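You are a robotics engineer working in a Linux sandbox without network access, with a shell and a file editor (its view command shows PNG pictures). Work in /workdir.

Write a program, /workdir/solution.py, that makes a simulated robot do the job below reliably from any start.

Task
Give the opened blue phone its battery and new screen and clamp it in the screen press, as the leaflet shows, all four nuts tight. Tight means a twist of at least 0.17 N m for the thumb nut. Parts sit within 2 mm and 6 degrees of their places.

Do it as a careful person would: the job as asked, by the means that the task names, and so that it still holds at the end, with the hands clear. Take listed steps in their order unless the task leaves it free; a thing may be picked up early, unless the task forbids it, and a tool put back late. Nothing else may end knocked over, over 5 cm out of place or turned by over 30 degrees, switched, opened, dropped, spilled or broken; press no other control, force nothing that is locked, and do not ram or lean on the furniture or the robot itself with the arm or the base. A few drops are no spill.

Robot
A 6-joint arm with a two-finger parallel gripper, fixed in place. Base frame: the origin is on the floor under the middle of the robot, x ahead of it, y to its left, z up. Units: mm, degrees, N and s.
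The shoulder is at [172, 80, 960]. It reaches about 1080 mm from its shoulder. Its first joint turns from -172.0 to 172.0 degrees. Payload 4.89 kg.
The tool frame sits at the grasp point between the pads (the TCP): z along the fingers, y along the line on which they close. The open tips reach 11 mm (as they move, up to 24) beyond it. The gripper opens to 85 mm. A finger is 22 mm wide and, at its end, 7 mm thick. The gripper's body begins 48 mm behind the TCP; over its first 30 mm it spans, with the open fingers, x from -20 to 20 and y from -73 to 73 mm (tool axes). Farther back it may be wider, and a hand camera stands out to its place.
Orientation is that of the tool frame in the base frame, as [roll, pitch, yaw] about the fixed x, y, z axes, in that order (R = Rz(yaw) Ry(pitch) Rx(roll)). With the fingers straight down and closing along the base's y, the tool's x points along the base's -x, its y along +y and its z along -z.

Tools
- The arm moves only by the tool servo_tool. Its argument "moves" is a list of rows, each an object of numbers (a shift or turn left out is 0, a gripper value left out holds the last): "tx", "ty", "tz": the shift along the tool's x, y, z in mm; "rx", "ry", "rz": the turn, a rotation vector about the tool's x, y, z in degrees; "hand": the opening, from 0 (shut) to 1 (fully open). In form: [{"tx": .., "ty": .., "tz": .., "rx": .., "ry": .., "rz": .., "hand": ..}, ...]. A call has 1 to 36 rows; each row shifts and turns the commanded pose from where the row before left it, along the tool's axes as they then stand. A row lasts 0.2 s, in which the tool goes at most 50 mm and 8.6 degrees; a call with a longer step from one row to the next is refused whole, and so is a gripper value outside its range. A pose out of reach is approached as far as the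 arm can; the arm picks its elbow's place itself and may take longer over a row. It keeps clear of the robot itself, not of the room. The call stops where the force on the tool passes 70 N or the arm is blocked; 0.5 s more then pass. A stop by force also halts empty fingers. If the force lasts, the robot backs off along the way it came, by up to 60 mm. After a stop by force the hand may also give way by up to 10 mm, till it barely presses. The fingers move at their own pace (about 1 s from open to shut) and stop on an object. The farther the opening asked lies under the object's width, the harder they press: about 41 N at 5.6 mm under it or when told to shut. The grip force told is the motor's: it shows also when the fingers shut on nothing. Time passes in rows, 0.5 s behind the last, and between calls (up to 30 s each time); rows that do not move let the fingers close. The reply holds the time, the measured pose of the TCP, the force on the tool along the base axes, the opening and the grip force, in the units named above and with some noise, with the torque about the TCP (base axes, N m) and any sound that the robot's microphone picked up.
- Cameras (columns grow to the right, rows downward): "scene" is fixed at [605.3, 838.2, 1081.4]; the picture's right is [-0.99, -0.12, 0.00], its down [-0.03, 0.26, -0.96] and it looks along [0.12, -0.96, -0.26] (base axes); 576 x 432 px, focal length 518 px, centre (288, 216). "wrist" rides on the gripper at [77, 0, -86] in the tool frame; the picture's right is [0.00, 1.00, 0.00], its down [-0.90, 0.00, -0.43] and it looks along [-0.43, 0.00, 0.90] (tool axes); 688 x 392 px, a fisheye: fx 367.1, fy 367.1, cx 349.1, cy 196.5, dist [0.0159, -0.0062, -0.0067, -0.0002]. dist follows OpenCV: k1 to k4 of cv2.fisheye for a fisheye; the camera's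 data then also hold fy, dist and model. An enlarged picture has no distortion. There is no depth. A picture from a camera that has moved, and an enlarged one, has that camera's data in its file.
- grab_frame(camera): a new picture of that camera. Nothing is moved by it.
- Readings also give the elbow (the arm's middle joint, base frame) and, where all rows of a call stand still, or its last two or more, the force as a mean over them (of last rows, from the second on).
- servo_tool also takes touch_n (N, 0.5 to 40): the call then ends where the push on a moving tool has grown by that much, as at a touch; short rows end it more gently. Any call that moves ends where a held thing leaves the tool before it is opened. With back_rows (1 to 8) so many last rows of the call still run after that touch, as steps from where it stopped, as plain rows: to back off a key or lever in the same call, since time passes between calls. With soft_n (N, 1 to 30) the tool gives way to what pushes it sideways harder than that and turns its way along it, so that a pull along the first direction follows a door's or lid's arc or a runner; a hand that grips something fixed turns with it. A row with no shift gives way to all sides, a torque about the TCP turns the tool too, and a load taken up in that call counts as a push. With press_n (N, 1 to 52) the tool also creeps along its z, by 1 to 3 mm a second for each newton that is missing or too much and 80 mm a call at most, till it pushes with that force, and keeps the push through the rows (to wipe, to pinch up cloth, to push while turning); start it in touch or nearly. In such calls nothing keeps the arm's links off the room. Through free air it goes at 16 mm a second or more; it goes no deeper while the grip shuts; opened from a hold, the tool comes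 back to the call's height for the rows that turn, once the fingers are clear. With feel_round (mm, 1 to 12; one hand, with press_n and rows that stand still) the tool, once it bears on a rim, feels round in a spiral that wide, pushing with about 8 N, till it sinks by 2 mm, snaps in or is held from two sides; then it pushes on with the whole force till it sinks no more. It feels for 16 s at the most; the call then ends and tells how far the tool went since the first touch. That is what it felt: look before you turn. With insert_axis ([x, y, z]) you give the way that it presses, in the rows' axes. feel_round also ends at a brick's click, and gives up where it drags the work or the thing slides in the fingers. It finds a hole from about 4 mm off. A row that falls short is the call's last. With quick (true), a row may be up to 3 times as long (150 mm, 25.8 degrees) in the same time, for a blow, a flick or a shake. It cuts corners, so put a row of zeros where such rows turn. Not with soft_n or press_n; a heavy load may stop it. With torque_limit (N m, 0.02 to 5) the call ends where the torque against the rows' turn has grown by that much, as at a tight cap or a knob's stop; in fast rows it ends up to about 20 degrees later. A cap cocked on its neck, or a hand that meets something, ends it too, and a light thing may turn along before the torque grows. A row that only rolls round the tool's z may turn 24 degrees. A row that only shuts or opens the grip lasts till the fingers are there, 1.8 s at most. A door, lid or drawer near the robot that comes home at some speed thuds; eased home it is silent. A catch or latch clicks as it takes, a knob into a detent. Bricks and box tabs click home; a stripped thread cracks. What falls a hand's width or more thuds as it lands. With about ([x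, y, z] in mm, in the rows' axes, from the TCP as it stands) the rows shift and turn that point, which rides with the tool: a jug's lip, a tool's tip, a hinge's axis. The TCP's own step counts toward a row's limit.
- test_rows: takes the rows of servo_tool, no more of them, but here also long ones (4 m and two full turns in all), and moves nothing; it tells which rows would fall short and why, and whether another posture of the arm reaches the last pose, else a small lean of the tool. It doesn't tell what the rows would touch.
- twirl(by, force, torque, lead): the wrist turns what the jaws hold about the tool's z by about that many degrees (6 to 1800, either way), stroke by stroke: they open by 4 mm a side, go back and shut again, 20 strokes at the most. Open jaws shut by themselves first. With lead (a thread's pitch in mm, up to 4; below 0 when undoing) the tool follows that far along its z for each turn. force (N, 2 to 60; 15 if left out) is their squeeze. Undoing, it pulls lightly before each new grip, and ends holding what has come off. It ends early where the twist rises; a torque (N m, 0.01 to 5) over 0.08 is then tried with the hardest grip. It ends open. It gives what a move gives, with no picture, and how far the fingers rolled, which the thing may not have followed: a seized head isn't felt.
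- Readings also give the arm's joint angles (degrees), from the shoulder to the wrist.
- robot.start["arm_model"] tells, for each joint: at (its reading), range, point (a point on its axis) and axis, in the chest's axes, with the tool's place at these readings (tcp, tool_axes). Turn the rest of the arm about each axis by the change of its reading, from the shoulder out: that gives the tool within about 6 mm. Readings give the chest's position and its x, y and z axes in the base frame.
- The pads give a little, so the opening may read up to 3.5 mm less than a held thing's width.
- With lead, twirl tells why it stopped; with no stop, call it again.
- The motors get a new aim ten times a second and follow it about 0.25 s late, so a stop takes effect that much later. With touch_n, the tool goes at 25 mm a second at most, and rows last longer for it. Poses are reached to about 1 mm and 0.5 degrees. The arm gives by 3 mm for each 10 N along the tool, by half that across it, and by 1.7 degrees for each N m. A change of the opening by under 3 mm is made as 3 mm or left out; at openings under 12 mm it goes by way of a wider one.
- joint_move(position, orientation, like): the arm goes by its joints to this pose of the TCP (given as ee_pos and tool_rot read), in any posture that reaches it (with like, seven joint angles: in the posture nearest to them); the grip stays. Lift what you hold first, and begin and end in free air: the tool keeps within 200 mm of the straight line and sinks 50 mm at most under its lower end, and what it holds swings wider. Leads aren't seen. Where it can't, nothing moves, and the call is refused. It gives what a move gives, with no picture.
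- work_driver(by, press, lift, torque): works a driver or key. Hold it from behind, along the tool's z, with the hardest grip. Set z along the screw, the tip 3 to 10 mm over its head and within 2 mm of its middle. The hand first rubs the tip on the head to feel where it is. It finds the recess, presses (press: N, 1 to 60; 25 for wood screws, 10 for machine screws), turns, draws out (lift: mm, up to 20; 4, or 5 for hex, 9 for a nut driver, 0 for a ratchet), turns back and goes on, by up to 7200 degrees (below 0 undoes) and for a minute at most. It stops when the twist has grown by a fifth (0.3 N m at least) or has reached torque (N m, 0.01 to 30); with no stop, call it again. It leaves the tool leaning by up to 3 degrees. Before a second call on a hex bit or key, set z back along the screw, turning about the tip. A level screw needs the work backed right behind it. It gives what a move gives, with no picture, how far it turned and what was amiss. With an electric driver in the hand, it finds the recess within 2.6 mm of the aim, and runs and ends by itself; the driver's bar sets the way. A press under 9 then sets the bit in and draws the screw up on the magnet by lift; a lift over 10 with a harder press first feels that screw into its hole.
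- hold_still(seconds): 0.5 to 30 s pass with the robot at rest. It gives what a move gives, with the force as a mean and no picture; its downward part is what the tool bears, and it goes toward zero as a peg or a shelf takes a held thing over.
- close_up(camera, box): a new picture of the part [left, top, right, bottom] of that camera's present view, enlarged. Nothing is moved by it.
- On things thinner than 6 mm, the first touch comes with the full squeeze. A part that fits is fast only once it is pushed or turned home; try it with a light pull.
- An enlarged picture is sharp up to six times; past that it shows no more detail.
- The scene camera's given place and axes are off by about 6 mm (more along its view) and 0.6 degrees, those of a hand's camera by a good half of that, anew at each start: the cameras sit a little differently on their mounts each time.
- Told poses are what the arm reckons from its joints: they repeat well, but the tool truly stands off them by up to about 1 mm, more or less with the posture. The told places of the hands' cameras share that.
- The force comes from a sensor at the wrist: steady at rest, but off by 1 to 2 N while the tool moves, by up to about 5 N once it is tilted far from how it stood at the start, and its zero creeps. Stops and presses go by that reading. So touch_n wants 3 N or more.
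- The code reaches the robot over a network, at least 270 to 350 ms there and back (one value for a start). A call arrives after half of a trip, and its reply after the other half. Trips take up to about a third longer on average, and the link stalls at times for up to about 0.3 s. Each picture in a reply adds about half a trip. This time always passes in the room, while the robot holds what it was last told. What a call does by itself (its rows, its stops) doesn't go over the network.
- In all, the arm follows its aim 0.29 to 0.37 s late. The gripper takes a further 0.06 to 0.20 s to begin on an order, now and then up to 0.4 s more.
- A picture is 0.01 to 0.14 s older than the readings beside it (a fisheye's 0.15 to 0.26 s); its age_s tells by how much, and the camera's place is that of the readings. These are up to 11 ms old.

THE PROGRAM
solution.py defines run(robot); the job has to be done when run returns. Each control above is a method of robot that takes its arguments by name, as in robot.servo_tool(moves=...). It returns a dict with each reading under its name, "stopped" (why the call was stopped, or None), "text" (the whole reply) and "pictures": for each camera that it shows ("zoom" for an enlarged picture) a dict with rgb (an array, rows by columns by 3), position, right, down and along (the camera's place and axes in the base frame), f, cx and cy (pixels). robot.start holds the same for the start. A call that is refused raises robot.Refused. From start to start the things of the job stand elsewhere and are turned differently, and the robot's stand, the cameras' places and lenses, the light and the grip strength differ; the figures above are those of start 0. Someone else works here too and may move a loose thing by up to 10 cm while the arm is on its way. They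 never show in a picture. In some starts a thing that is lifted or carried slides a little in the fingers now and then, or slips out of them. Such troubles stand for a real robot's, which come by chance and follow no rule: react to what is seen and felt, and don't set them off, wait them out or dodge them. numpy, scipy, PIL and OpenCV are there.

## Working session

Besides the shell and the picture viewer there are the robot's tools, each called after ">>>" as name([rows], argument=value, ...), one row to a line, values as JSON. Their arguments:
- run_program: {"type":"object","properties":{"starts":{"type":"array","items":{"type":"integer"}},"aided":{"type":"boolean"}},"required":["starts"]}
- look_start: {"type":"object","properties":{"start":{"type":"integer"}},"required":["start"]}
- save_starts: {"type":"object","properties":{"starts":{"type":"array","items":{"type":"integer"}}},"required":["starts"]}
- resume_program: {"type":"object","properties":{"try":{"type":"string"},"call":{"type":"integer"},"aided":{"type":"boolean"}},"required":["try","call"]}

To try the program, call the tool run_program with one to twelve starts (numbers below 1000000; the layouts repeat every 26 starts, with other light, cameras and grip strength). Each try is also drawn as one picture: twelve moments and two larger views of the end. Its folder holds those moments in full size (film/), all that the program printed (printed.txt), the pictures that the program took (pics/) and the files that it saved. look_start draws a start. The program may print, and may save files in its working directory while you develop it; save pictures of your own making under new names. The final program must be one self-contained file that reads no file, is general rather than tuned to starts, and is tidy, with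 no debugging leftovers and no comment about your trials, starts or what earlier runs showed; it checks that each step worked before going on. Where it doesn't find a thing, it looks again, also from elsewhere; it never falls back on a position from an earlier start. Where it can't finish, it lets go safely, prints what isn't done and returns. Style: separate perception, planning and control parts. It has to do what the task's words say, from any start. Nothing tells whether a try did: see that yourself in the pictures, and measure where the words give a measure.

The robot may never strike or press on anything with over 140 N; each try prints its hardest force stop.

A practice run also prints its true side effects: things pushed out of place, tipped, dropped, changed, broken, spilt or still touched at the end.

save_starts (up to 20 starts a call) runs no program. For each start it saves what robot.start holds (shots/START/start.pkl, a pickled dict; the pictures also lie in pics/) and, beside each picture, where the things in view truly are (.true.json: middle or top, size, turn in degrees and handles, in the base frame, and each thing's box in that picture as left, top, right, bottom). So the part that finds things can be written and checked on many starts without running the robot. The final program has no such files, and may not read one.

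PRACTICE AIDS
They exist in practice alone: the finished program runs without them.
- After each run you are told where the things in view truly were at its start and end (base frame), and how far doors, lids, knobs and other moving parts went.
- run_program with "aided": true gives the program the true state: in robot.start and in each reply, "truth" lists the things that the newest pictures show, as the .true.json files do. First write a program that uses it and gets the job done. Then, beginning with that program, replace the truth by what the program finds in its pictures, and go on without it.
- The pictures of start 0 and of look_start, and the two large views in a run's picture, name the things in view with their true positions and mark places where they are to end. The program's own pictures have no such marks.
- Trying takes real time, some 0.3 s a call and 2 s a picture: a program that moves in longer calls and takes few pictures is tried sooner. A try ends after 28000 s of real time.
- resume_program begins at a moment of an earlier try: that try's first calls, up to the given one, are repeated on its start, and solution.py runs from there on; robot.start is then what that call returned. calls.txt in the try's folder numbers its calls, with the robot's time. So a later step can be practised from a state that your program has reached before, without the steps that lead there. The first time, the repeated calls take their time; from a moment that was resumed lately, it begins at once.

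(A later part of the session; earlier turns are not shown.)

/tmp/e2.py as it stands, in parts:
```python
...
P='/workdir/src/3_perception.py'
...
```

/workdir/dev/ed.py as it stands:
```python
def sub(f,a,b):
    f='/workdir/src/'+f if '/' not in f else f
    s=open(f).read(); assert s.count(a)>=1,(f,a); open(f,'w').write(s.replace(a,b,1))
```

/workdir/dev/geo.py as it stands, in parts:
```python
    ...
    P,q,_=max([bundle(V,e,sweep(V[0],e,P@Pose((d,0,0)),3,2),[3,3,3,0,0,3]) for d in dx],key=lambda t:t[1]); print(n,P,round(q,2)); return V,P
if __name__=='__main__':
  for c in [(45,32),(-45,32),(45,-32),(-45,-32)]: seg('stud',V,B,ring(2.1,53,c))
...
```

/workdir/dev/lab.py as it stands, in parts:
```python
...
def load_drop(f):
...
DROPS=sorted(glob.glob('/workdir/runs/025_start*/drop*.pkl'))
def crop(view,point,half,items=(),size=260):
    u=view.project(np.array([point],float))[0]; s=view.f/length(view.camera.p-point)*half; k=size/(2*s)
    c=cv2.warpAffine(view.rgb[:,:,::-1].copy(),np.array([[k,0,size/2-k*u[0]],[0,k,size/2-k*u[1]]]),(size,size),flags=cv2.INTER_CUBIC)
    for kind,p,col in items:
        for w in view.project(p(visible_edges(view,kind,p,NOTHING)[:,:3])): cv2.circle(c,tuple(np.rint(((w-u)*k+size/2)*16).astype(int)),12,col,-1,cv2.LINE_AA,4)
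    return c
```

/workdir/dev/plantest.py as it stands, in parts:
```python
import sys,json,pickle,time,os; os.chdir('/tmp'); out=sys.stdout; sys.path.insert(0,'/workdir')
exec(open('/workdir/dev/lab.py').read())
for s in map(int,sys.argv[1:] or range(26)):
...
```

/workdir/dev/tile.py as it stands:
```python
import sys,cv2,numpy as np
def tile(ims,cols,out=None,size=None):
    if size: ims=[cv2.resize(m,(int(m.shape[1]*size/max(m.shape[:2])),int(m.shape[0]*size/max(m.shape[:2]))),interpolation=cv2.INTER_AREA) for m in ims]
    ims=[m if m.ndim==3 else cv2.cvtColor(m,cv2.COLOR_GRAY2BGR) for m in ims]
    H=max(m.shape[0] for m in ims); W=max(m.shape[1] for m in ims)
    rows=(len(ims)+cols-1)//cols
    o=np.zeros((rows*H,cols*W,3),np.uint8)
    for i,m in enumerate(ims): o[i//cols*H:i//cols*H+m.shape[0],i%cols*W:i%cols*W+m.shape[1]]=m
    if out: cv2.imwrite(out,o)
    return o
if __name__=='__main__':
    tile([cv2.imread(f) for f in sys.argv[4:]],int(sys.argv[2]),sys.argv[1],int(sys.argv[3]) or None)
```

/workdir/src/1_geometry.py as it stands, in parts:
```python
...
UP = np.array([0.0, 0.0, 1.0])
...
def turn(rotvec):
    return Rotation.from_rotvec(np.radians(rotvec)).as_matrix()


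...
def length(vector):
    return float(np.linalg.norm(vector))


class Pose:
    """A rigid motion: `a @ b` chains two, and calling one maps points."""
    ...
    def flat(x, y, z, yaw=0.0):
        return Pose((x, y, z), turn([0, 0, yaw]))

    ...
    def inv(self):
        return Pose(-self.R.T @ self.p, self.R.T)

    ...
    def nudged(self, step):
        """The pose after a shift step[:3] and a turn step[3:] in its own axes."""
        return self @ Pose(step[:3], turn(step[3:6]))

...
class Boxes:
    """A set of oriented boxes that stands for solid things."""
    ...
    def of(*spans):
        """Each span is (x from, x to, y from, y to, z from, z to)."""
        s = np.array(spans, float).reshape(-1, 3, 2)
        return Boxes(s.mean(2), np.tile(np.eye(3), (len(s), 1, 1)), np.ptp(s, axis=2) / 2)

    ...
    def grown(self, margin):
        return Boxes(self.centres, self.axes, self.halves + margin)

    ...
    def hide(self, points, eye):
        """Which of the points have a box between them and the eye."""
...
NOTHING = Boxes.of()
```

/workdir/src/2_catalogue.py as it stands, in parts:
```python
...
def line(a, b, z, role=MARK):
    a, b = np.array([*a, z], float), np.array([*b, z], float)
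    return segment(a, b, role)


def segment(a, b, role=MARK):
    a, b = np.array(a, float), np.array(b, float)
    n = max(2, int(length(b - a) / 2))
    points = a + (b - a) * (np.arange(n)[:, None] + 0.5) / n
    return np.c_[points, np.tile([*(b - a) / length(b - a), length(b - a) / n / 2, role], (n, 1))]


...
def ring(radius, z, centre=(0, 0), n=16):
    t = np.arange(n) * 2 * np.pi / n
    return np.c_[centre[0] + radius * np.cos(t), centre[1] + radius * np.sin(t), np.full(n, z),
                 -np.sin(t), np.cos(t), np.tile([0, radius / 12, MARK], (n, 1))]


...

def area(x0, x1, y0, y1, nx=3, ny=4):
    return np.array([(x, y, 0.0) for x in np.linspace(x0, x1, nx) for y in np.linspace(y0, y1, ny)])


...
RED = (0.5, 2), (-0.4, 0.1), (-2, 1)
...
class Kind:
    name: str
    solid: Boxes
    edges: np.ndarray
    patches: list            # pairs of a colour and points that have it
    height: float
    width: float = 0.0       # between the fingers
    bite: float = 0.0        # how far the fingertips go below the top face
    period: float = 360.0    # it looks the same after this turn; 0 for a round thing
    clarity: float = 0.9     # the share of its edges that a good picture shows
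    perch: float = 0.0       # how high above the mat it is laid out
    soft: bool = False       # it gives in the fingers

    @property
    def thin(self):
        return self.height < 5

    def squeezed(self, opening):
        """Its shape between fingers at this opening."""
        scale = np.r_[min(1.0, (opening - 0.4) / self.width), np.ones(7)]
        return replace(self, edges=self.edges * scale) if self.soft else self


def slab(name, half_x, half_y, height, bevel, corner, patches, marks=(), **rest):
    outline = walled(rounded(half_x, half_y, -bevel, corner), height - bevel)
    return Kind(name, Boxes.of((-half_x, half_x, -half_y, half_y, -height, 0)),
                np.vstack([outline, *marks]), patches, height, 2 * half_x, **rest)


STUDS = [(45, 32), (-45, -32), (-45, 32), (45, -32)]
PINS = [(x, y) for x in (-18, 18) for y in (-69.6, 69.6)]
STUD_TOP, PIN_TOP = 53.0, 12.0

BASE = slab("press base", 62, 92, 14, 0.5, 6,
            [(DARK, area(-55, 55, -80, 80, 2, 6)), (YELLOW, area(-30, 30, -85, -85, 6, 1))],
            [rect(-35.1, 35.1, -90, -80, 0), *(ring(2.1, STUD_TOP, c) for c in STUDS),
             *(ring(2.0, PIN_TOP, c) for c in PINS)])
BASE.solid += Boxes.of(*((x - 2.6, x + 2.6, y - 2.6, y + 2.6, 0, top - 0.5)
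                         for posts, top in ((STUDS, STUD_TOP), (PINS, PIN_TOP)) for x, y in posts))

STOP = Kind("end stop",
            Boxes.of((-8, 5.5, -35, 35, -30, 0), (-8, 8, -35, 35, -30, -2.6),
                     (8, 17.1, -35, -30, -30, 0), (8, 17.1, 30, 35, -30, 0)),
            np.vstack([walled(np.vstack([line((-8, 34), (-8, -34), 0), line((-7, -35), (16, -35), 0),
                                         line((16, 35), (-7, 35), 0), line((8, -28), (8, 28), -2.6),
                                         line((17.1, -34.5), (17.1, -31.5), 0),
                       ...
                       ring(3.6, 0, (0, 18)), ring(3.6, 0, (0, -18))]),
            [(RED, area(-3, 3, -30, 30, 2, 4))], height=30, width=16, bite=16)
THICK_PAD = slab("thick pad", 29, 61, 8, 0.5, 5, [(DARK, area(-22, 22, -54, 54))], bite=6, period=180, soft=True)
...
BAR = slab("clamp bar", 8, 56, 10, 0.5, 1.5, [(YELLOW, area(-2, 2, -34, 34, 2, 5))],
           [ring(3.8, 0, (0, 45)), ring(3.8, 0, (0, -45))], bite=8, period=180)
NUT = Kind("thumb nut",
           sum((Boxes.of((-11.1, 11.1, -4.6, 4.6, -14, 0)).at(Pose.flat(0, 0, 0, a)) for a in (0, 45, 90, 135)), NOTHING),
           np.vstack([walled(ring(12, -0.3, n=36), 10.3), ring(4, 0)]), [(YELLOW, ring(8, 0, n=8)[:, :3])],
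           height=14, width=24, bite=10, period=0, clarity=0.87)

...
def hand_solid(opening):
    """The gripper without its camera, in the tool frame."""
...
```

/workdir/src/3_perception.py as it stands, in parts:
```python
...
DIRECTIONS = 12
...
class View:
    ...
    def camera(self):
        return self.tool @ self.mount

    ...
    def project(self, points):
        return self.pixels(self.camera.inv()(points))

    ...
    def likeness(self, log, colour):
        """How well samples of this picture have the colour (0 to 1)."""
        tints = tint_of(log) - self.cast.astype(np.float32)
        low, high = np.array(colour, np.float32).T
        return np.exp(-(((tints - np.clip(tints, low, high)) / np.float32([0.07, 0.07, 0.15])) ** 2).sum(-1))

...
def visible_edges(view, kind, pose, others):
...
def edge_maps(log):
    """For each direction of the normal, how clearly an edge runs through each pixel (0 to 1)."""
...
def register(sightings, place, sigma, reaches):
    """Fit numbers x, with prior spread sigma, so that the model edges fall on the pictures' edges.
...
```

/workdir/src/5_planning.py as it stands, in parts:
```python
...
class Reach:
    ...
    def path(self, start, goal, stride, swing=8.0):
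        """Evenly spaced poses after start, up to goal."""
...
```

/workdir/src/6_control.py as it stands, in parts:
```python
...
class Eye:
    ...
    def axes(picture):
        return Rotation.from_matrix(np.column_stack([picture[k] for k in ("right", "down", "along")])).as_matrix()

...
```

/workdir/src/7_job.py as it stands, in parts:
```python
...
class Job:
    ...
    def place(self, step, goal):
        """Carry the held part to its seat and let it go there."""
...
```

View /tmp/a.png

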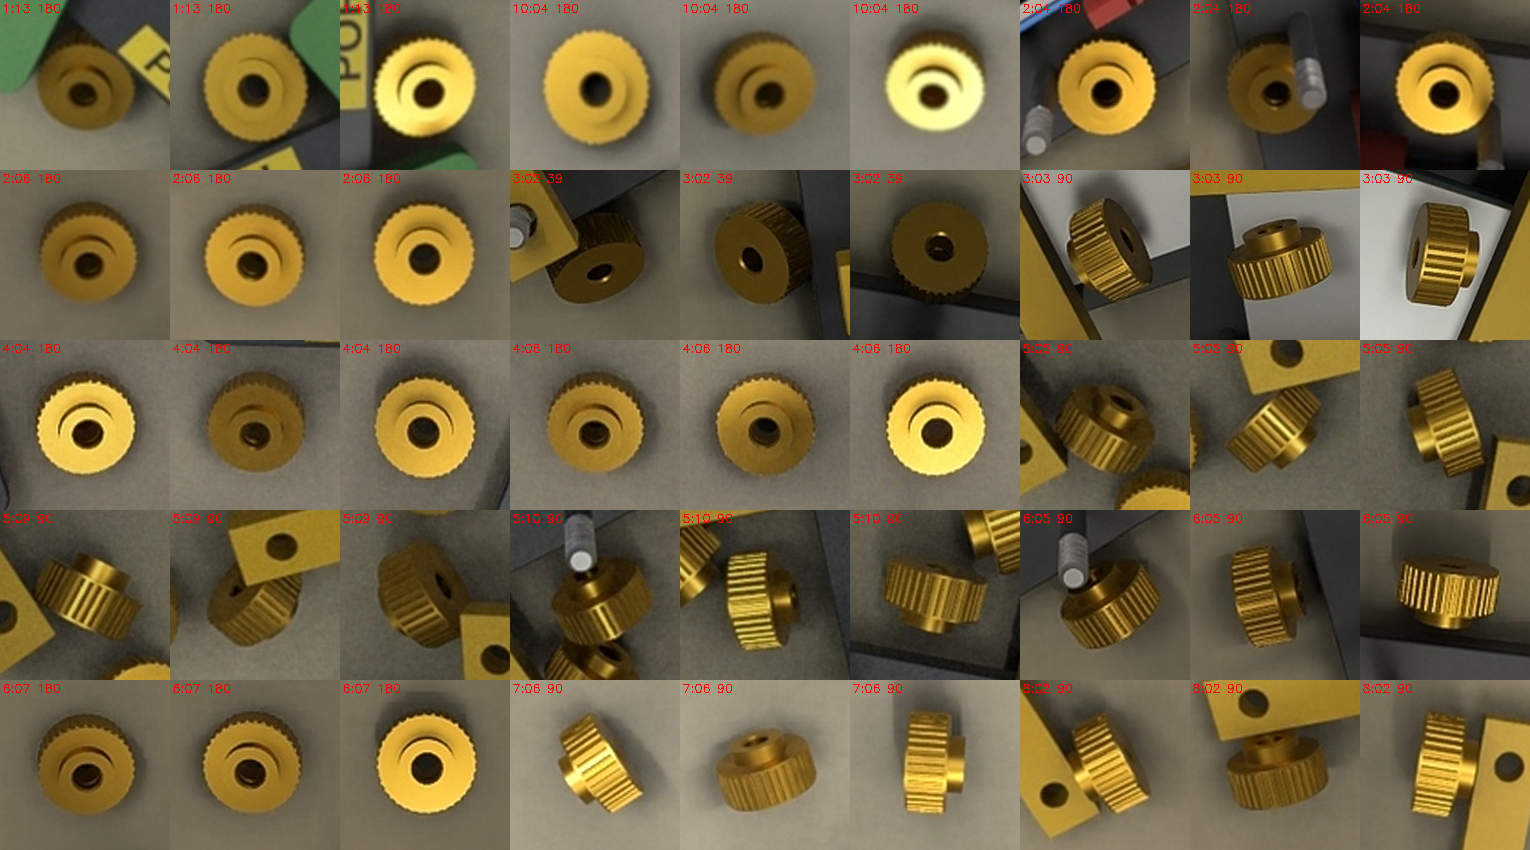

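```bash
cd /workdir && cat > /tmp/t.py <<'E'
exec(open('/workdir/dev/lab.py').read())
ims=[]
for f in DROPS:
    d=load_drop(f); t=d['true'][0]
    if (d['k'] is not NUT and t['tilt']>43) :
        for v in d['views'][1:]:
            c=crop(v,t['centre'],55 if d['k'] is STOP else 85,size=200); cv2.putText(c,f"{d['name']} {t['tilt']}",(2,12),0,.4,(0,0,255),1); ims.append(c)
tile(ims,8,'/tmp/a.png',None)
E
python /tmp/t.py
```

```text
(no output)
```

View /tmp/a.png

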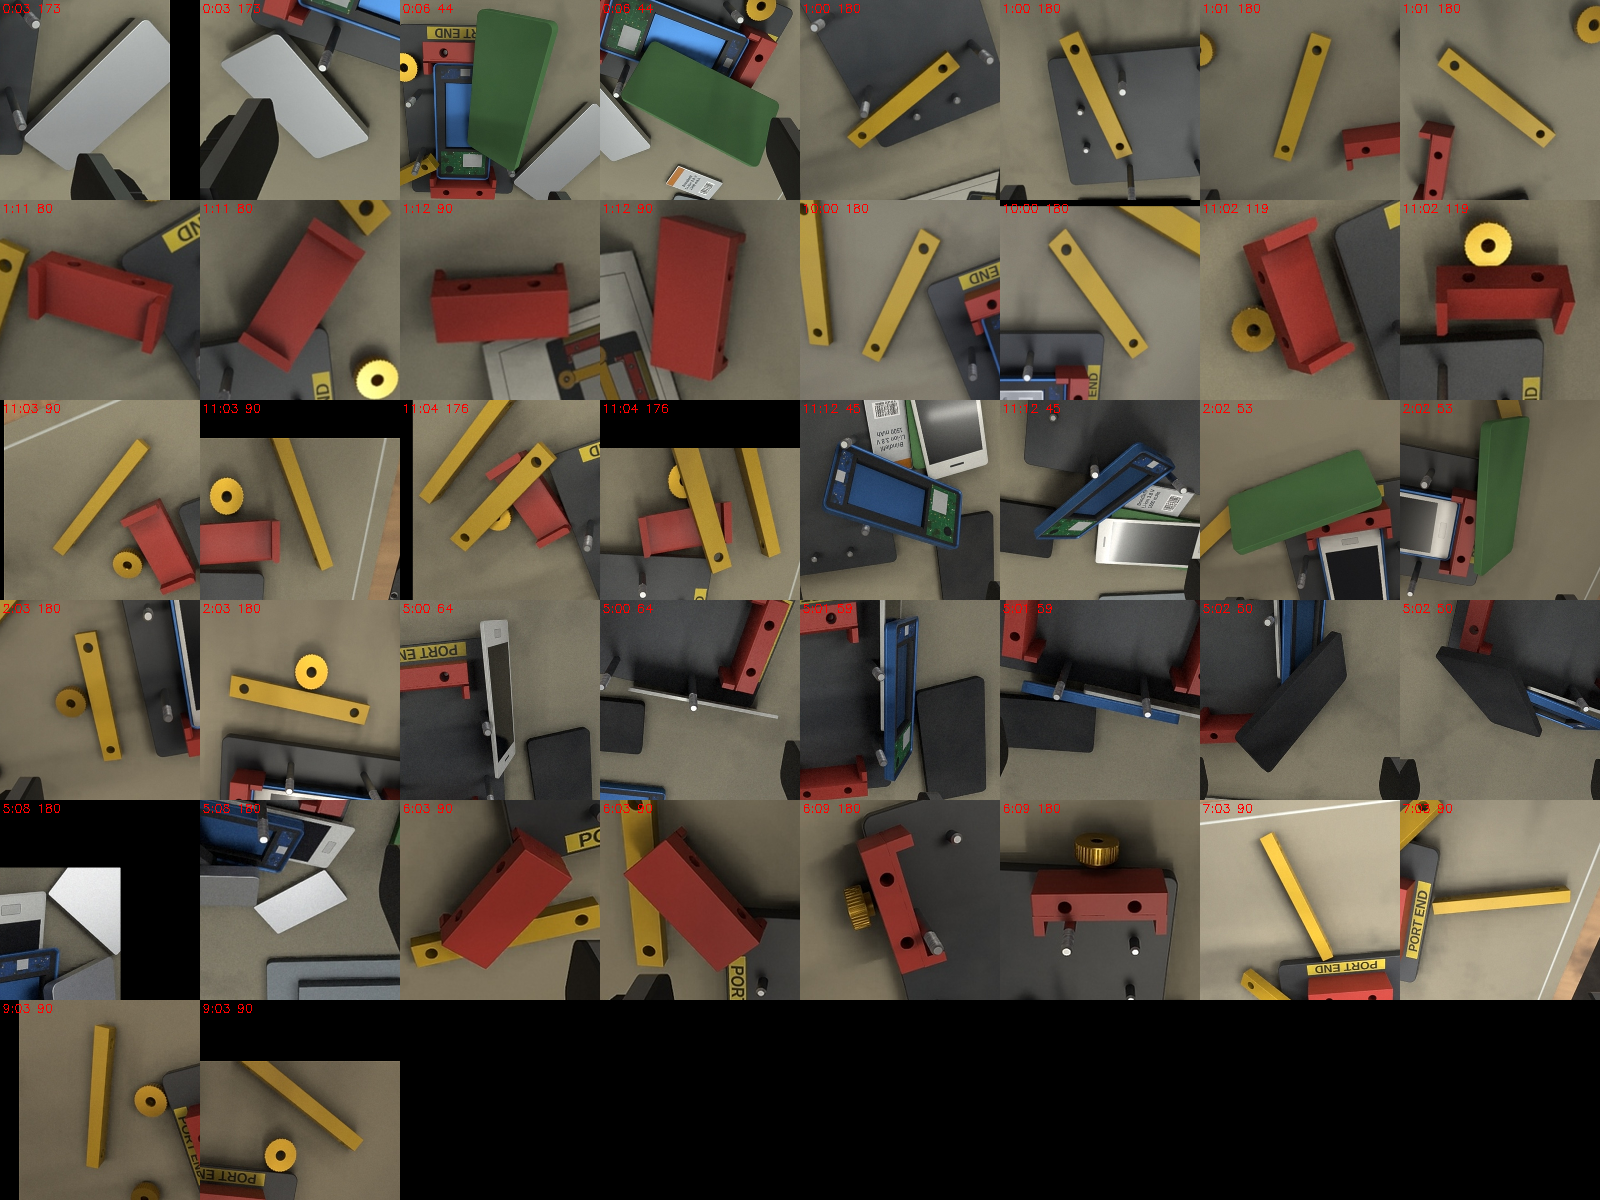

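```bash
cd /workdir && cat > /tmp/t.py <<'E'
exec(open('/workdir/dev/lab.py').read())
ims=[]
def add(f,name,sel):
    d=load_drop(f'/workdir/runs/025_start{f}.pkl'); t=[t for t in d['truth'] if t['name']=='end stop' and sel(t)][0]
    for v in d['views']:
        c=crop(v,t['centre'],45,size=380); cv2.putText(c,f"{d['name']} {t['tilt']}",(2,12),0,.4,(0,0,255),1); ims.append(c)
add('6/drop09','',lambda t:t['tilt']==180)
add('5/drop00','',lambda t:t['tilt']==0)
add('11/drop02','',lambda t:t['tilt']>100)
add('1/drop11','',lambda t:t['tilt']>70)
tile(ims,4,'/tmp/a.png',None)
E
python /tmp/t.py
```

```text
(no output)
```

View /tmp/a.png

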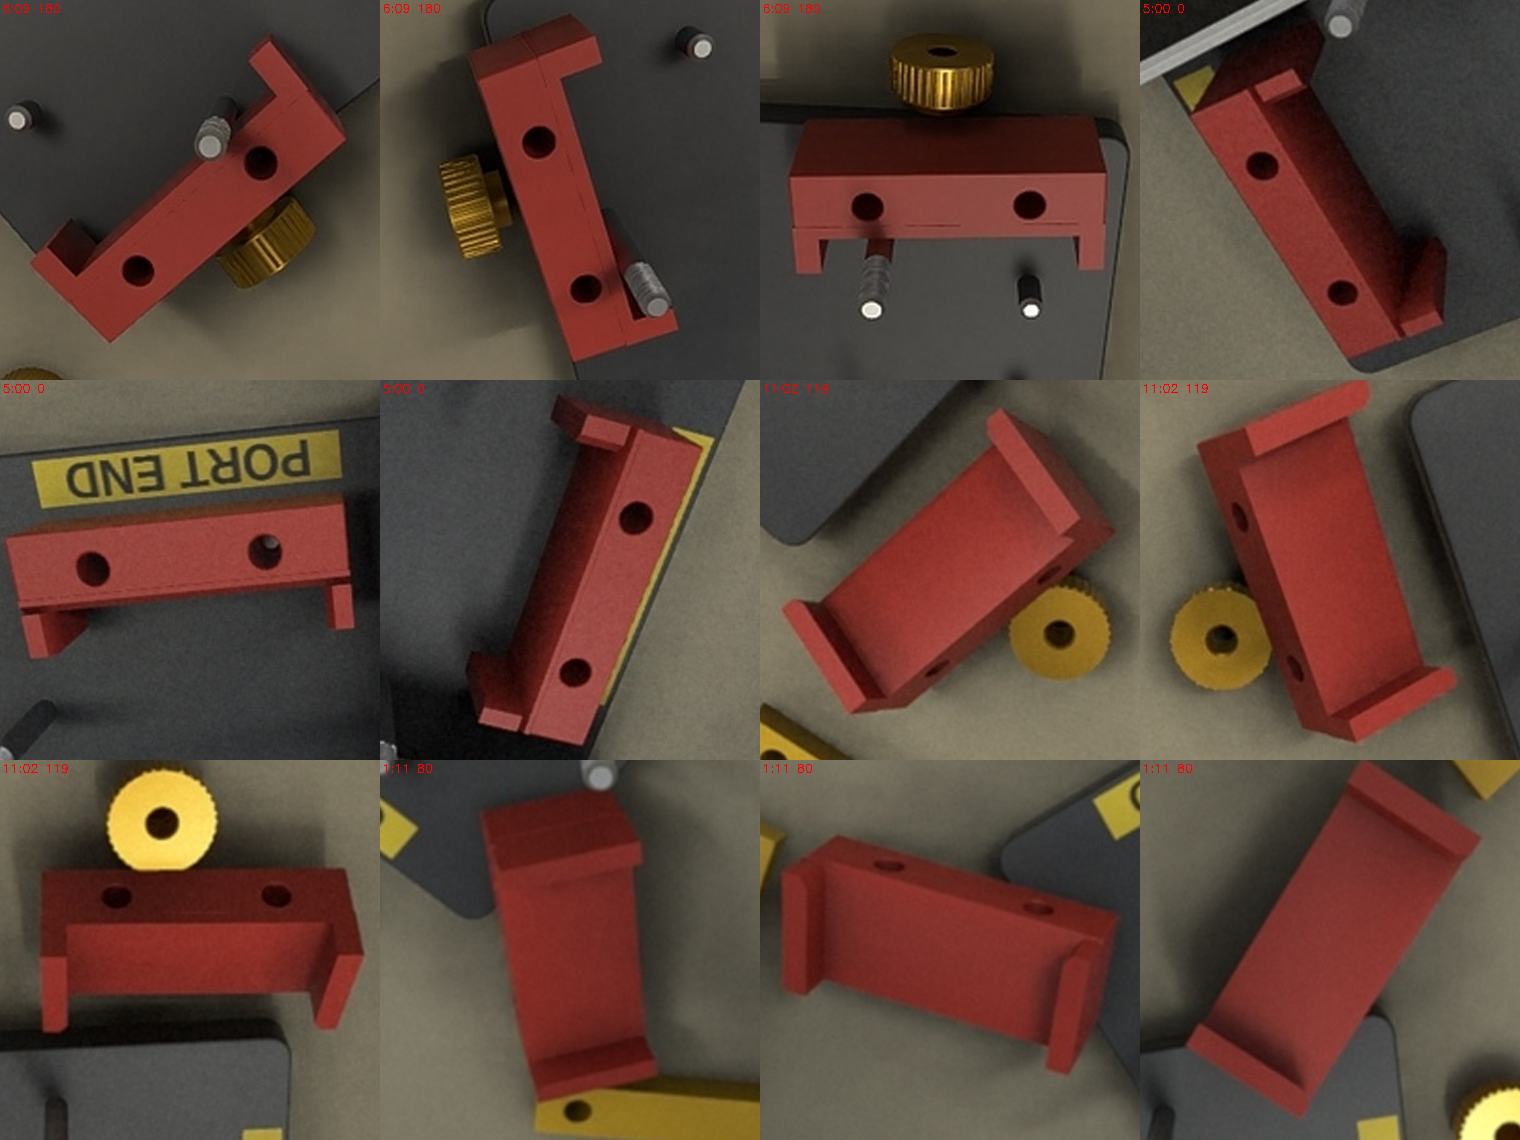

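```bash
cd /workdir && cp -r src src_v24 && cat dev/ed.py && python - <<'E'
import sys; sys.path.insert(0,'/workdir/dev')
from ed import sub
f='2_catalogue.py'
sub(f,'''    soft: bool = False       # it gives in the fingers

    @property
    def thin(self):
        return self.height < 5
''','''    soft: bool = False       # it gives in the fingers
    details: tuple = ()      # further edges, which tell how it lies after a fall

    @property
    def thin(self):
        return self.height < 5

    @property
    def reversible(self):
        """Whether it is the same either way up."""
        return self.period == 180

    @property
    def centre(self):
        return -UP * self.height / 2

    @cached_property
    def halves(self):
        return np.array([self.width / 2, np.abs(self.edges[:, 1]).max(), self.height / 2])

    @cached_property
    def all_round(self):
        return replace(self, edges=np.vstack([self.edges, *self.details]))

    def turned(self, pose, rotvec):
        """The pose after a turn about the part's middle, in its own axes."""
        return pose @ Pose(self.centre, turn(rotvec)) @ Pose(-self.centre)
''')
sub(f,'''def area(x0''','''def uprights(corners, top, depth):
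    return np.vstack([segment((*corner, top - 1), (*corner, 1 - depth)) for corner in corners])


def area(x0''')
sub(f,'''            [(RED, area(-3, 3, -30, 30, 2, 4))], height=30, width=16, bite=16)''',
'''            [(RED, area(-3, 3, -30, 30, 2, 4))], height=30, width=16, bite=16,
            details=(line((5.5, -34), (5.5, 34), 0), ring(3.6, -30, (0, 18)), ring(3.6, -30, (0, -18)),
                     uprights(itertools.product((-8, 17.1), (-35, 35)), 0, 30),
                     uprights([(17.1, -30), (17.1, 30)], -2.6, 30),
                     *(line((9, side * y), (16.5, side * y), z)
                       for side in (-1, 1) for y, z in ((32.5, 0), (30, -2.6), (30, -30)))))''')
sub(f,'''           [ring(3.8, 0, (0, 45)), ring(3.8, 0, (0, -45))], bite=8, period=180)''',
'''           [ring(3.8, 0, (0, 45)), ring(3.8, 0, (0, -45))], bite=8, period=180,
           details=(ring(3.8, -10, (0, 45)), ring(3.8, -10, (0, -45)),
                    uprights(itertools.product((-8, 8), (-56, 56)), 0, 10)))''')
sub(f,'''           sum((Boxes.of((-11.1, 11.1, -4.6, 4.6, -14, 0)).at(Pose.flat(0, 0, 0, a)) for a in (0, 45, 90, 135)), NOTHING),''',
'''           sum((Boxes.of((-11.1, 11.1, -4.6, 4.6, -10.3, 0)).at(Pose.flat(0, 0, 0, a)) for a in (0, 45, 90, 135)),
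               Boxes.of((-4.6, 4.6, -4.6, 4.6, -14, -9))),''')
sub(f,'''           height=14, width=24, bite=10, period=0, clarity=0.87)''',
'''           height=14, width=24, bite=10, period=0, clarity=0.87, details=(ring(6.5, -14, n=24), ring(4, -14)))

# The board on whose pedestals the screen and the battery are laid out; its frame is on the mat under the screen.
BOARD = Boxes.of((-116, 40, -73, 73, 0, 4.6), (-17, 17, -45, 45, 0, 12), (-97, -75, -23, 23, 0, 12))''')
E
cat > src/4b_stereo.py <<'E'


class Stereo:
    """Enlarged views of one spot from several sides, in which a part is found however it lies."""

    SPAN = 220      # mm; how far about the spot the ground is mapped

    def __init__(self, views, kind, spot, floor, others):
        self.views, self.kind, self.spot, self.floor, self.others = views, kind.all_round, spot, floor, others
        self.random = np.random.default_rng(0)
        edges = self.kind.edges
        self.edges = edges[self.random.permutation(len(edges))[:80]]
        self.points = np.vstack([points for _, points in kind.patches])
        self.patch = np.concatenate([[k] * len(points) for k, (_, points) in enumerate(kind.patches)])
        solid = kind.solid.grown([-0.15, -0.15, -0.8])
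        self.in_sight = np.array([~solid.hide(self.edges[:, :3], 99.0 * np.array(way) + 0.1)
                                  for way in itertools.product(range(-4, 5), repeat=3)]).reshape(9, 9, 9, -1)
        self.ground = np.full((2 * self.SPAN, 2 * self.SPAN), floor, np.float32)
        for corners in sorted(others.corners().reshape(-1, 8, 3), key=lambda corners: corners[:, 2].max()):
            outline = cv2.convexHull(np.int32(corners[:, :2] - spot[:2] + self.SPAN + 0.5))
            cv2.fillConvexPoly(self.ground, outline, np.sort(corners[:, 2])[4])

    def maps(self, view, cell):
        """The view at this many mm to a pixel: its scale, its edges by direction, and the part's colours."""
        scale = min(1.0, length(view.camera.p - self.spot) / view.f / cell)
        log = cv2.resize(view.log, None, fx=scale, fy=scale, interpolation=cv2.INTER_AREA)
        unseen = np.pad(np.zeros(np.array(log.shape[:2]) - 2, np.uint8), 1, constant_values=1)
        for corners in hand_solid(view.opening).at(view.tool).corners().reshape(-1, 8, 3):
            if (view.camera.inv()(corners)[:, 2] > 10).all():
                cv2.fillConvexPoly(unseen, cv2.convexHull(np.int32(view.project(corners) * scale)), 1)
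        edges = [cv2.GaussianBlur(cv2.dilate(m, np.ones((2, 2))), (0, 0), 0.7) for m in edge_maps(log)]
        colours = [view.likeness(log, colour) for colour, _ in self.kind.patches]
        return scale, np.where(unseen, np.float32(0.3), edges), np.where(unseen, np.float32(0.5), colours)

    @staticmethod
    def read(view, scale, maps, layers, points):
        """The maps' values, each in its layer, at points in the camera's frame (x, y and z come first)."""
        column, row = (np.clip((points[k] / points[2] * view.f + float(view.centre[k])) * scale, 0,
                               maps.shape[2 - k] - 1).astype(np.int32) for k in (0, 1))
        return maps[layers, row, column]

    def scores(self, level, middles, turns):
        """How well the part suits the views at each of many poses."""
        def placed(R, offsets):
            return (R.transpose(1, 0, 2).reshape(-1, 3).astype(np.float32) @ np.float32(offsets.T)).reshape(3, len(R), -1)

        offsets = self.edges[:, :3] - self.kind.centre
        edge_sum, tints = 0, 0
        for view, (scale, edge_map, colour_map) in zip(self.views, level):
            R, p = view.camera.R.T @ turns, np.float32(view.camera.inv()(middles).T[..., None])
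            way = np.einsum("ni,nij->nj", view.camera.p - middles, turns)
            shown = self.in_sight[tuple(np.rint(4 + 4 * way / np.abs(way).max(1)[:, None]).astype(int).T)]
            at, along = placed(R, offsets) + p, placed(R, self.edges[:, 3:6])
            dx, dy = (along[k] * at[2] - at[k] * along[2] for k in (0, 1))
            layers = (np.arctan2(dx, -dy) * (DIRECTIONS / math.pi) + DIRECTIONS + 0.5).astype(np.int32) % DIRECTIONS
            edge_sum += (self.read(view, scale, edge_map, layers, at) * shown).sum(1) / (shown.sum(1) + 1)
            tints += self.read(view, scale, colour_map, self.patch * (way[:, 2:] > 0), placed(R, self.points) + p)
        tint = np.min([tints[:, self.patch == k].mean(1) for k in range(len(self.kind.patches))], 0)
        x, y, z = placed(turns, 0.9 * offsets[:32]) + np.float32(middles - [*self.spot[:2] - self.SPAN, 0]).T[..., None]
        sunk = self.ground[tuple(np.clip(np.int32([y, x]), 0, 2 * self.SPAN - 1))] - z
        count = len(self.views)
        return edge_sum / count * (0.05 + (tint / count) ** 2) * (1 - np.clip(sunk / 3 - 0.5, 0, 1).mean(1)) ** 2

    def scatter(self, level, radius, count):
        """Random poses about the spot, most of them where all views show one of the part's colours."""
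        random, (x, y, z) = self.random, self.kind.halves
        middles = np.r_[self.spot[:2], self.floor] + random.uniform([-radius, -radius, 0], [radius, radius, 95], (4 * count, 3))
        odds = np.prod([0.02 + self.read(view, scale, colours.max(0)[None], 0, view.camera.inv()(middles).T)
                        for view, (scale, _, colours) in zip(self.views, level)], 0, float)
        faces, areas = np.r_[np.eye(3), -np.eye(3)], np.tile([y * z, x * z, x * y], 2)
        up = random.choice(faces, count, p=areas / areas.sum()) + random.normal(size=(count, 3)) * random.uniform(0, 0.6, (count, 1))
        up /= np.linalg.norm(up, axis=1)[:, None]
        across = np.cross(up, random.normal(size=(count, 3)))
        across /= np.linalg.norm(across, axis=1)[:, None]
        return random.choice(middles, count, p=odds / odds.sum()), np.stack([across, np.cross(up, across), up], 1)

    def climb(self, level, middles, turns, stride, rounds):
        """Let each pose take the random steps that improve its score."""
        levers = np.sqrt((self.kind.halves ** 2).sum() - self.kind.halves ** 2)
        scores = self.scores(level, middles, turns)
        for _ in range(rounds):
            steps = stride * self.random.normal(size=(len(scores), 6)) * (self.random.random((len(scores), 6)) < 0.5)
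            steps *= self.random.uniform(0.3, 1.5, (len(scores), 1))
            trial = (middles + np.einsum("nij,nj->ni", turns, steps[:, :3]),
                     turns @ Rotation.from_rotvec(1.3 * steps[:, 3:] / levers).as_matrix())
            new = self.scores(level, *trial)
            better = new > scores
            middles[better], turns[better], scores[better] = trial[0][better], trial[1][better], new[better]
        return scores

    def candidates(self, radius):
        """A few unlike poses that suit the views well, by a search from coarse to fine."""
        cell = 1.5 + length(self.kind.halves) / 45
        levels = [[self.maps(view, cell * share) for view in self.views] for share in (1, 0.55, 0.3)]
        middles, turns = self.scatter(levels[0], radius, 20000 + 1000 * int(radius))
        scores = np.concatenate([self.scores(levels[0], middles[k:k + 2000], turns[k:k + 2000])
                                 for k in range(0, len(middles), 2000)])
        for level, count, stride, rounds in ((0, 2500, 1.6, 25), (0, 700, 1.2, 50), (1, 250, 0.6, 70), (2, 60, 0.3, 80)):
            best = np.argsort(-scores)[:count]
            middles, turns = middles[best], turns[best]
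            scores = self.climb(levels[level], middles, turns, stride * cell, rounds)
        chosen = []
        for k in np.argsort(-scores):
            pose = Pose(middles[k], turns[k]) @ Pose(-self.kind.centre)
            if all(length(pose(self.kind.centre) - other(self.kind.centre)) > 4
                   or abs(pose.R[:, 2] @ other.R[:, 2]) < 0.99 for other in chosen):
                chosen.append(pose)
        return chosen[:4]

    def refine(self, pose):
        """The resemblance and the pose of the best fit near the given pose."""
        kind, cameras = self.kind, [view.camera.inv() for view in self.views]
        for reaches in ((2, 1.5, 1), (1, 0.6, 0.6)):
            seen = [(view, visible_edges(view, kind, pose, self.others)) for view in self.views]
            places = [camera @ pose for camera, (_, edges) in zip(cameras, seen) if len(edges) >= 12]
            seen = [(view, edges) for view, edges in seen if len(edges) >= 12]
            if len(seen) < 2:
                return 0.0, pose
            x, quality = register(seen, lambda x: [place.nudged(x) for place in places],
                                  np.array([3, 3, 3, 6, 6, 6.0 * (kind.period > 0)]), reaches)
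            pose = pose.nudged(x)
        return quality, pose
E
mv src/4_search.py src/4a_search.py
cat > dev/loctest.py <<'E'
exec(open('/workdir/dev/lab.py').read())
import multiprocessing as mp
def centre_of(kind,pose):
    c=kind.solid.corners(); return pose((c.min(0)+c.max(0))/2)
def one(f):
    d=load_drop(f); k=d['k']; t0=time.time()
    known=[t for t in d['things'] if not (t.kind is NUT and t.pose.p[2]>d['mat']+70)]
    others=sum((t.solid for t in known),NOTHING)
    S=Stereo(d['views'],k,np.r_[d['spot'][:2],d['mat']+20],d['mat'],others)
    c=S.candidates(110); t1=time.time()
    r=sorted((S.refine(p) for p in c),key=lambda o:-o[0])
    q,p=r[0]; cen=centre_of(k,p)
    t=min(d['true'],key=lambda t:length(cen-t['centre'])); e=length(cen-t['centre'])
    tilt=math.degrees(math.acos(np.clip(p.R[2,2],-1,1)))
    ims=[crop(v,cen if e<5 else d['true'][0]['centre'],length(k.halves)*1.4+5,[(k.all_round,p,(255,0,255))],200) for v in d['views']]
    cv2.putText(ims[0],d['name'],(2,12),0,.4,(0,0,255),1)
    return f"{d['name']:6s} {k.name:13s} q {[round(o[0],2) for o in r]} err {e:5.1f} tilt {tilt:4.0f} true {t['tilt']:4d} dist {length(np.array(t['centre'][:2])-d['spot'][:2]):4.0f} t {t1-t0:.1f}+{time.time()-t1:.1f}",e,ims
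if __name__=='__main__':
    fs=[f for f in DROPS if len(sys.argv)<2 or any(a in pickle.load(open(f,'rb'))['kind'] for a in sys.argv[1:])]
    cv2.setNumThreads(1); bad=[]
    with mp.Pool(2) as P:
        for s,e,ims in P.imap(one,fs):
            print(s,'  <<<' if e>3 else '',flush=True)
            if e>3: bad+=ims
    if bad: tile(bad,9,'/tmp/a.png',None)
E
OMP_NUM_THREADS=1 OPENBLAS_NUM_THREADS=1 python dev/loctest.py
```

```text
def sub(f,a,b):
    f='/workdir/src/'+f if '/' not in f else f
    s=open(f).read(); assert s.count(a)>=1,(f,a); open(f,'w').write(s.replace(a,b,1))
0:00   clamp bar     q [0.86] err   0.5 tilt  177 true    0 dist   57 t 1.6+0.1 
0:01   clamp bar     q [0.86, 0.86, 0.83] err   0.4 tilt   16 true   16 dist   56 t 1.7+0.1 
0:03   press plate   q [0.81] err   0.3 tilt  173 true  173 dist  124 t 1.5+0.0 
0:04   flat battery  q [0.83, 0.69, 0.65, 0.62] err   1.0 tilt    0 true    0 dist   61 t 1.8+0.1 
0:05   thumb nut     q [0.61, 0.6, 0.59] err   0.8 tilt    1 true    0 dist   10 t 1.7+0.1 
0:06   top pad       q [0.79] err   0.7 tilt  135 true   44 dist   45 t 1.5+0.0 
0:07   thumb nut     q [0.71, 0.71] err   0.2 tilt    1 true    0 dist   91 t 1.6+0.0 
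0:08   thumb nut     q [0.64, 0.64] err   0.7 tilt    2 true    0 dist   80 t 1.6+0.0 
0:09   new screen    q [0.86] err   0.9 tilt    6 true    6 dist   40 t 1.5+0.1 
1:00   clamp bar     q [0.77, 0.76] err   1.1 tilt  180 true  180 dist   19 t 1.5+0.1 
1:01   clamp bar     q [0.81, 0.8] err   0.9 tilt  180 true  180 dist   19 t 1.4+0.1 
1:02   thumb nut     q [0.44, 0.41, 0.38] err 129.5 tilt  101 true    0 dist   32 t 1.6+0.1   <<<
1:03   thumb nut     q [0.63, 0.62] err   0.6 tilt    1 true    0 dist   40 t 1.7+0.0 
1:04   opened phone  q [0.7, 0.7] err   1.6 tilt   14 true   15 dist   38 t 1.7+0.1 
1:05   press plate   q [0.86] err   0.7 tilt  171 true    9 dist   32 t 1.6+0.0 
1:06   new screen    q [0.81] err   0.4 tilt   20 true   20 dist   68 t 1.8+0.1 
1:07   top pad       q [0.79] err   0.7 tilt    7 true    7 dist   16 t 1.6+0.0 
1:08   flat battery  q [0.8, 0.8, 0.64, 0.57] err   0.9 tilt    9 true   10 dist   39 t 1.8+0.1 
1:11   end stop      q [0.44] err   1.1 tilt   97 true   80 dist   42 t 1.7+0.1 
1:12   end stop      q [0.74] err   1.3 tilt   90 true   90 dist  106 t 1.8+0.0 
1:13   thumb nut     q [0.55, 0.54, 0.53, 0.52] err   3.5 tilt    1 true  180 dist   58 t 1.8+0.1   <<<
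10:00  clamp bar     q [0.88, 0.88] err   1.2 tilt  180 true  180 dist   60 t 1.6+0.1 
10:02  clamp bar     q [0.77, 0.77] err   0.8 tilt  161 true   19 dist   53 t 1.5+0.1 
10:03  top pad       q [0.74] err   0.9 tilt   11 true   11 dist   54 t 1.6+0.0 
10:04  thumb nut     q [0.65, 0.65, 0.63] err   3.7 tilt    5 true  180 dist   64 t 1.7+0.1   <<<
10:05  thumb nut     q [0.6, 0.59, 0.56] err   0.6 tilt    2 true    0 dist   16 t 1.8+0.1 
10:06  press plate   q [0.62] err   0.6 tilt   12 true   12 dist   34 t 1.5+0.0 
10:07  thumb nut     q [0.46, 0.44, 0.41, 0.28] err 161.3 tilt   87 true    0 dist  130 t 1.7+0.1   <<<
10:08  thumb nut     q [0.49, 0.39, 0.28, 0.26] err   3.3 tilt    3 true  180 dist   78 t 1.6+0.1   <<<
11:01  new screen    q [0.89] err   0.5 tilt    0 true    0 dist   50 t 1.6+0.1 
11:02  end stop      q [0.68] err   0.5 tilt  118 true  119 dist   38 t 1.5+0.1 
11:03  clamp bar     q [0.62, 0.62] err   2.3 tilt   91 true   90 dist   86 t 1.6+0.1 
11:04  clamp bar     q [0.87, 0.85] err   0.5 tilt  176 true  176 dist   86 t 1.5+0.1 
11:08  flat battery  q [0.7, 0.7, 0.62, 0.49] err   0.8 tilt   28 true   28 dist   48 t 1.6+0.1 
11:10  thumb nut     q [0.69, 0.68, 0.67] err   0.5 tilt    1 true    0 dist   16 t 1.7+0.1 
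11:11  thumb nut     q [0.71, 0.7] err   0.6 tilt    4 true    4 dist   39 t 1.6+0.0 
11:12  opened phone  q [0.78, 0.78, 0.48, 0.36] err   0.4 tilt   45 true   45 dist   14 t 1.6+0.2 
11:13  press plate   q [0.86] err   0.9 tilt   11 true   11 dist  115 t 1.5+0.0 
2:00   thumb nut     q [0.61, 0.59] err   0.8 tilt    1 true    0 dist    2 t 1.7+0.0 
2:01   clamp bar     q [0.85, 0.85] err   0.6 tilt  179 true    0 dist   11 t 1.4+0.1 
2:02   top pad       q [0.59] err   0.5 tilt   54 true   53 dist   38 t 1.5+0.1 
2:03   clamp bar     q [0.83] err   1.0 tilt  179 true  180 dist   41 t 1.5+0.0 
2:04   thumb nut     q [0.53, 0.53, 0.5, 0.5] err   2.9 tilt   10 true  180 dist   11 t 1.8+0.1 
2:05   press plate   q [0.84] err   0.7 tilt  180 true    0 dist   20 t 1.6+0.0 
2:06   thumb nut     q [0.69, 0.67, 0.67] err   3.9 tilt    1 true  180 dist   33 t 1.7+0.1   <<<
3:00   thumb nut     q [0.81, 0.79, 0.79] err   1.1 tilt    2 true    0 dist   36 t 1.7+0.1 
3:01   thumb nut     q [0.79, 0.79] err   0.8 tilt    1 true    0 dist   44 t 1.6+0.0 
3:02   thumb nut     q [0.78, 0.78, 0.77, 0.75] err   0.8 tilt    1 true    0 dist   96 t 1.8+0.1 
3:03   thumb nut     q [0.69] err   1.0 tilt   90 true   90 dist   45 t 1.7+0.0 
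4:00   thick pad     q [0.87] err   0.7 tilt   17 true   17 dist   40 t 1.7+0.1 
4:01   thumb nut     q [0.75] err   0.5 tilt    1 true    0 dist   37 t 1.7+0.0 
4:02   top pad       q [0.78] err   0.1 tilt   18 true   18 dist   41 t 1.6+0.1 
4:03   clamp bar     q [0.89] err   0.7 tilt  170 true   10 dist   32 t 1.6+0.0 
4:04   thumb nut     q [0.68, 0.68, 0.67] err   3.4 tilt    1 true  180 dist   32 t 1.8+0.1   <<<
4:05   clamp bar     q [0.85, 0.85, 0.83] err   0.6 tilt  168 true   11 dist   34 t 1.6+0.1 
4:06   thumb nut     q [0.7, 0.69, 0.51] err   3.8 tilt    1 true  180 dist   22 t 1.8+0.1   <<<
4:07   flat battery  q [0.82, 0.43, 0.41] err   0.5 tilt   18 true   18 dist   54 t 1.7+0.1 
4:09   thumb nut     q [0.78, 0.77, 0.7, 0.7] err   0.8 tilt    1 true    0 dist   36 t 1.7+0.1 
4:10   new screen    q [0.88] err   0.8 tilt    5 true    6 dist   58 t 1.6+0.1 
4:11   press plate   q [0.83] err   0.4 tilt    0 true    0 dist   53 t 1.6+0.0 
4:12   opened phone  q [0.74, 0.73] err   0.7 tilt    4 true    3 dist   45 t 1.6+0.1 
5:00   new screen    q [0.62, 0.53, 0.43, 0.37] err   0.8 tilt   62 true   64 dist   46 t 1.8+0.2 
5:01   opened phone  q [0.43, 0.42, 0.39, 0.34] err  22.2 tilt  125 true   59 dist   68 t 1.6+0.2   <<<
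5:02   thick pad     q [0.76, 0.48, 0.43, 0.38] err   1.1 tilt  130 true   50 dist    6 t 1.5+0.2 
5:03   top pad       q [0.68] err   1.8 tilt  180 true    0 dist   30 t 1.5+0.1 
5:04   clamp bar     q [0.88, 0.87, 0.69, 0.54] err   1.1 tilt  179 true    0 dist   55 t 1.5+0.1 
5:05   thumb nut     q [0.53, 0.49, 0.33, 0.32] err   2.2 tilt   96 true   90 dist   46 t 1.7+0.1 
5:06   press plate   q [0.82] err   1.5 tilt   29 true   30 dist   66 t 1.5+0.0 
5:07   clamp bar     q [0.91, 0.91, 0.83, 0.83] err   1.6 tilt    0 true    0 dist   54 t 1.5+0.1 
5:08   flat battery  q [0.43, 0.43, 0.41, 0.34] err   9.4 tilt  159 true  180 dist  161 t 1.7+0.1   <<<
5:09   thumb nut     q [0.75, 0.74, 0.74] err   1.1 tilt    1 true    0 dist   84 t 1.7+0.1 
5:10   thumb nut     q [0.36, 0.33, 0.31, 0.3] err  77.4 tilt   75 true   90 dist   42 t 1.7+0.1   <<<
6:00   opened phone  q [0.77, 0.7, 0.66, 0.54] err   0.8 tilt    4 true    5 dist   23 t 1.5+0.2 
6:01   new screen    q [0.91] err   0.7 tilt   20 true   20 dist   42 t 1.7+0.1 
6:02   thumb nut     q [0.74, 0.74] err   0.9 tilt    1 true    0 dist   99 t 1.6+0.0 
6:03   end stop      q [0.74] err   1.2 tilt   89 true   90 dist   75 t 1.7+0.1 
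6:04   press plate   q [0.86] err   0.5 tilt  167 true   14 dist   51 t 1.4+0.0 
6:05   thumb nut     q [0.7, 0.52] err   1.0 tilt   90 true   90 dist   31 t 1.8+0.0 
6:07   thumb nut     q [0.71, 0.71] err   4.4 tilt    0 true  180 dist   26 t 1.6+0.0   <<<
6:09   end stop      q [0.84] err   0.4 tilt  180 true  180 dist   41 t 1.6+0.0 
6:10   flat battery  q [0.87, 0.8, 0.61, 0.59] err   0.7 tilt    1 true    1 dist   67 t 1.8+0.1 
7:00   thumb nut     q [0.66, 0.66, 0.66] err   0.6 tilt    2 true    0 dist   11 t 1.6+0.1 
7:01   clamp bar     q [0.84, 0.84] err   0.7 tilt  150 true   30 dist   30 t 1.6+0.1 
7:02   thumb nut     q [0.76, 0.74, 0.72] err   0.5 tilt    0 true    0 dist   83 t 1.6+0.1 
7:03   clamp bar     q [0.87, 0.62, 0.62, 0.57] err   1.1 tilt  150 true   30 dist   86 t 1.6+0.1 
7:04   press plate   q [0.83] err   1.0 tilt    0 true    0 dist   33 t 1.4+0.0 
7:05   thumb nut     q [0.73, 0.73, 0.72] err   0.7 tilt    2 true    0 dist   81 t 1.7+0.1 
7:06   thumb nut     q [0.73, 0.72, 0.72] err   0.6 tilt    1 true    0 dist   62 t 1.6+0.1 
8:00   thumb nut     q [0.69, 0.69] err   0.6 tilt    1 true    0 dist   12 t 1.7+0.0 
8:01   clamp bar     q [0.85, 0.85] err   0.7 tilt  179 true    0 dist   12 t 1.4+0.1 
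8:02   thumb nut     q [0.52] err   1.1 tilt   97 true   90 dist   36 t 1.7+0.0 
8:03   thumb nut     q [0.74, 0.74] err   0.6 tilt    1 true    0 dist   53 t 1.6+0.0 
8:04   thumb nut     q [0.74, 0.73, 0.66, 0.65] err   0.4 tilt    2 true    0 dist   73 t 1.7+0.1 
9:00   thumb nut     q [0.73, 0.73, 0.72] err   1.0 tilt    1 true    0 dist   56 t 1.5+0.1 
9:01   thumb nut     q [0.66, 0.66, 0.66, 0.65] err   0.5 tilt    1 true    0 dist   47 t 1.6+0.1 
9:03   clamp bar     q [0.62, 0.61] err   0.8 tilt   91 true   90 dist   97 t 1.3+0.1 
9:04   clamp bar     q [0.84, 0.84] err   1.4 tilt  165 true   15 dist   72 t 1.5+0.1 
9:05   thumb nut     q [0.68, 0.68, 0.67] err   0.7 tilt    1 true    0 dist   30 t 1.5+0.1 
```

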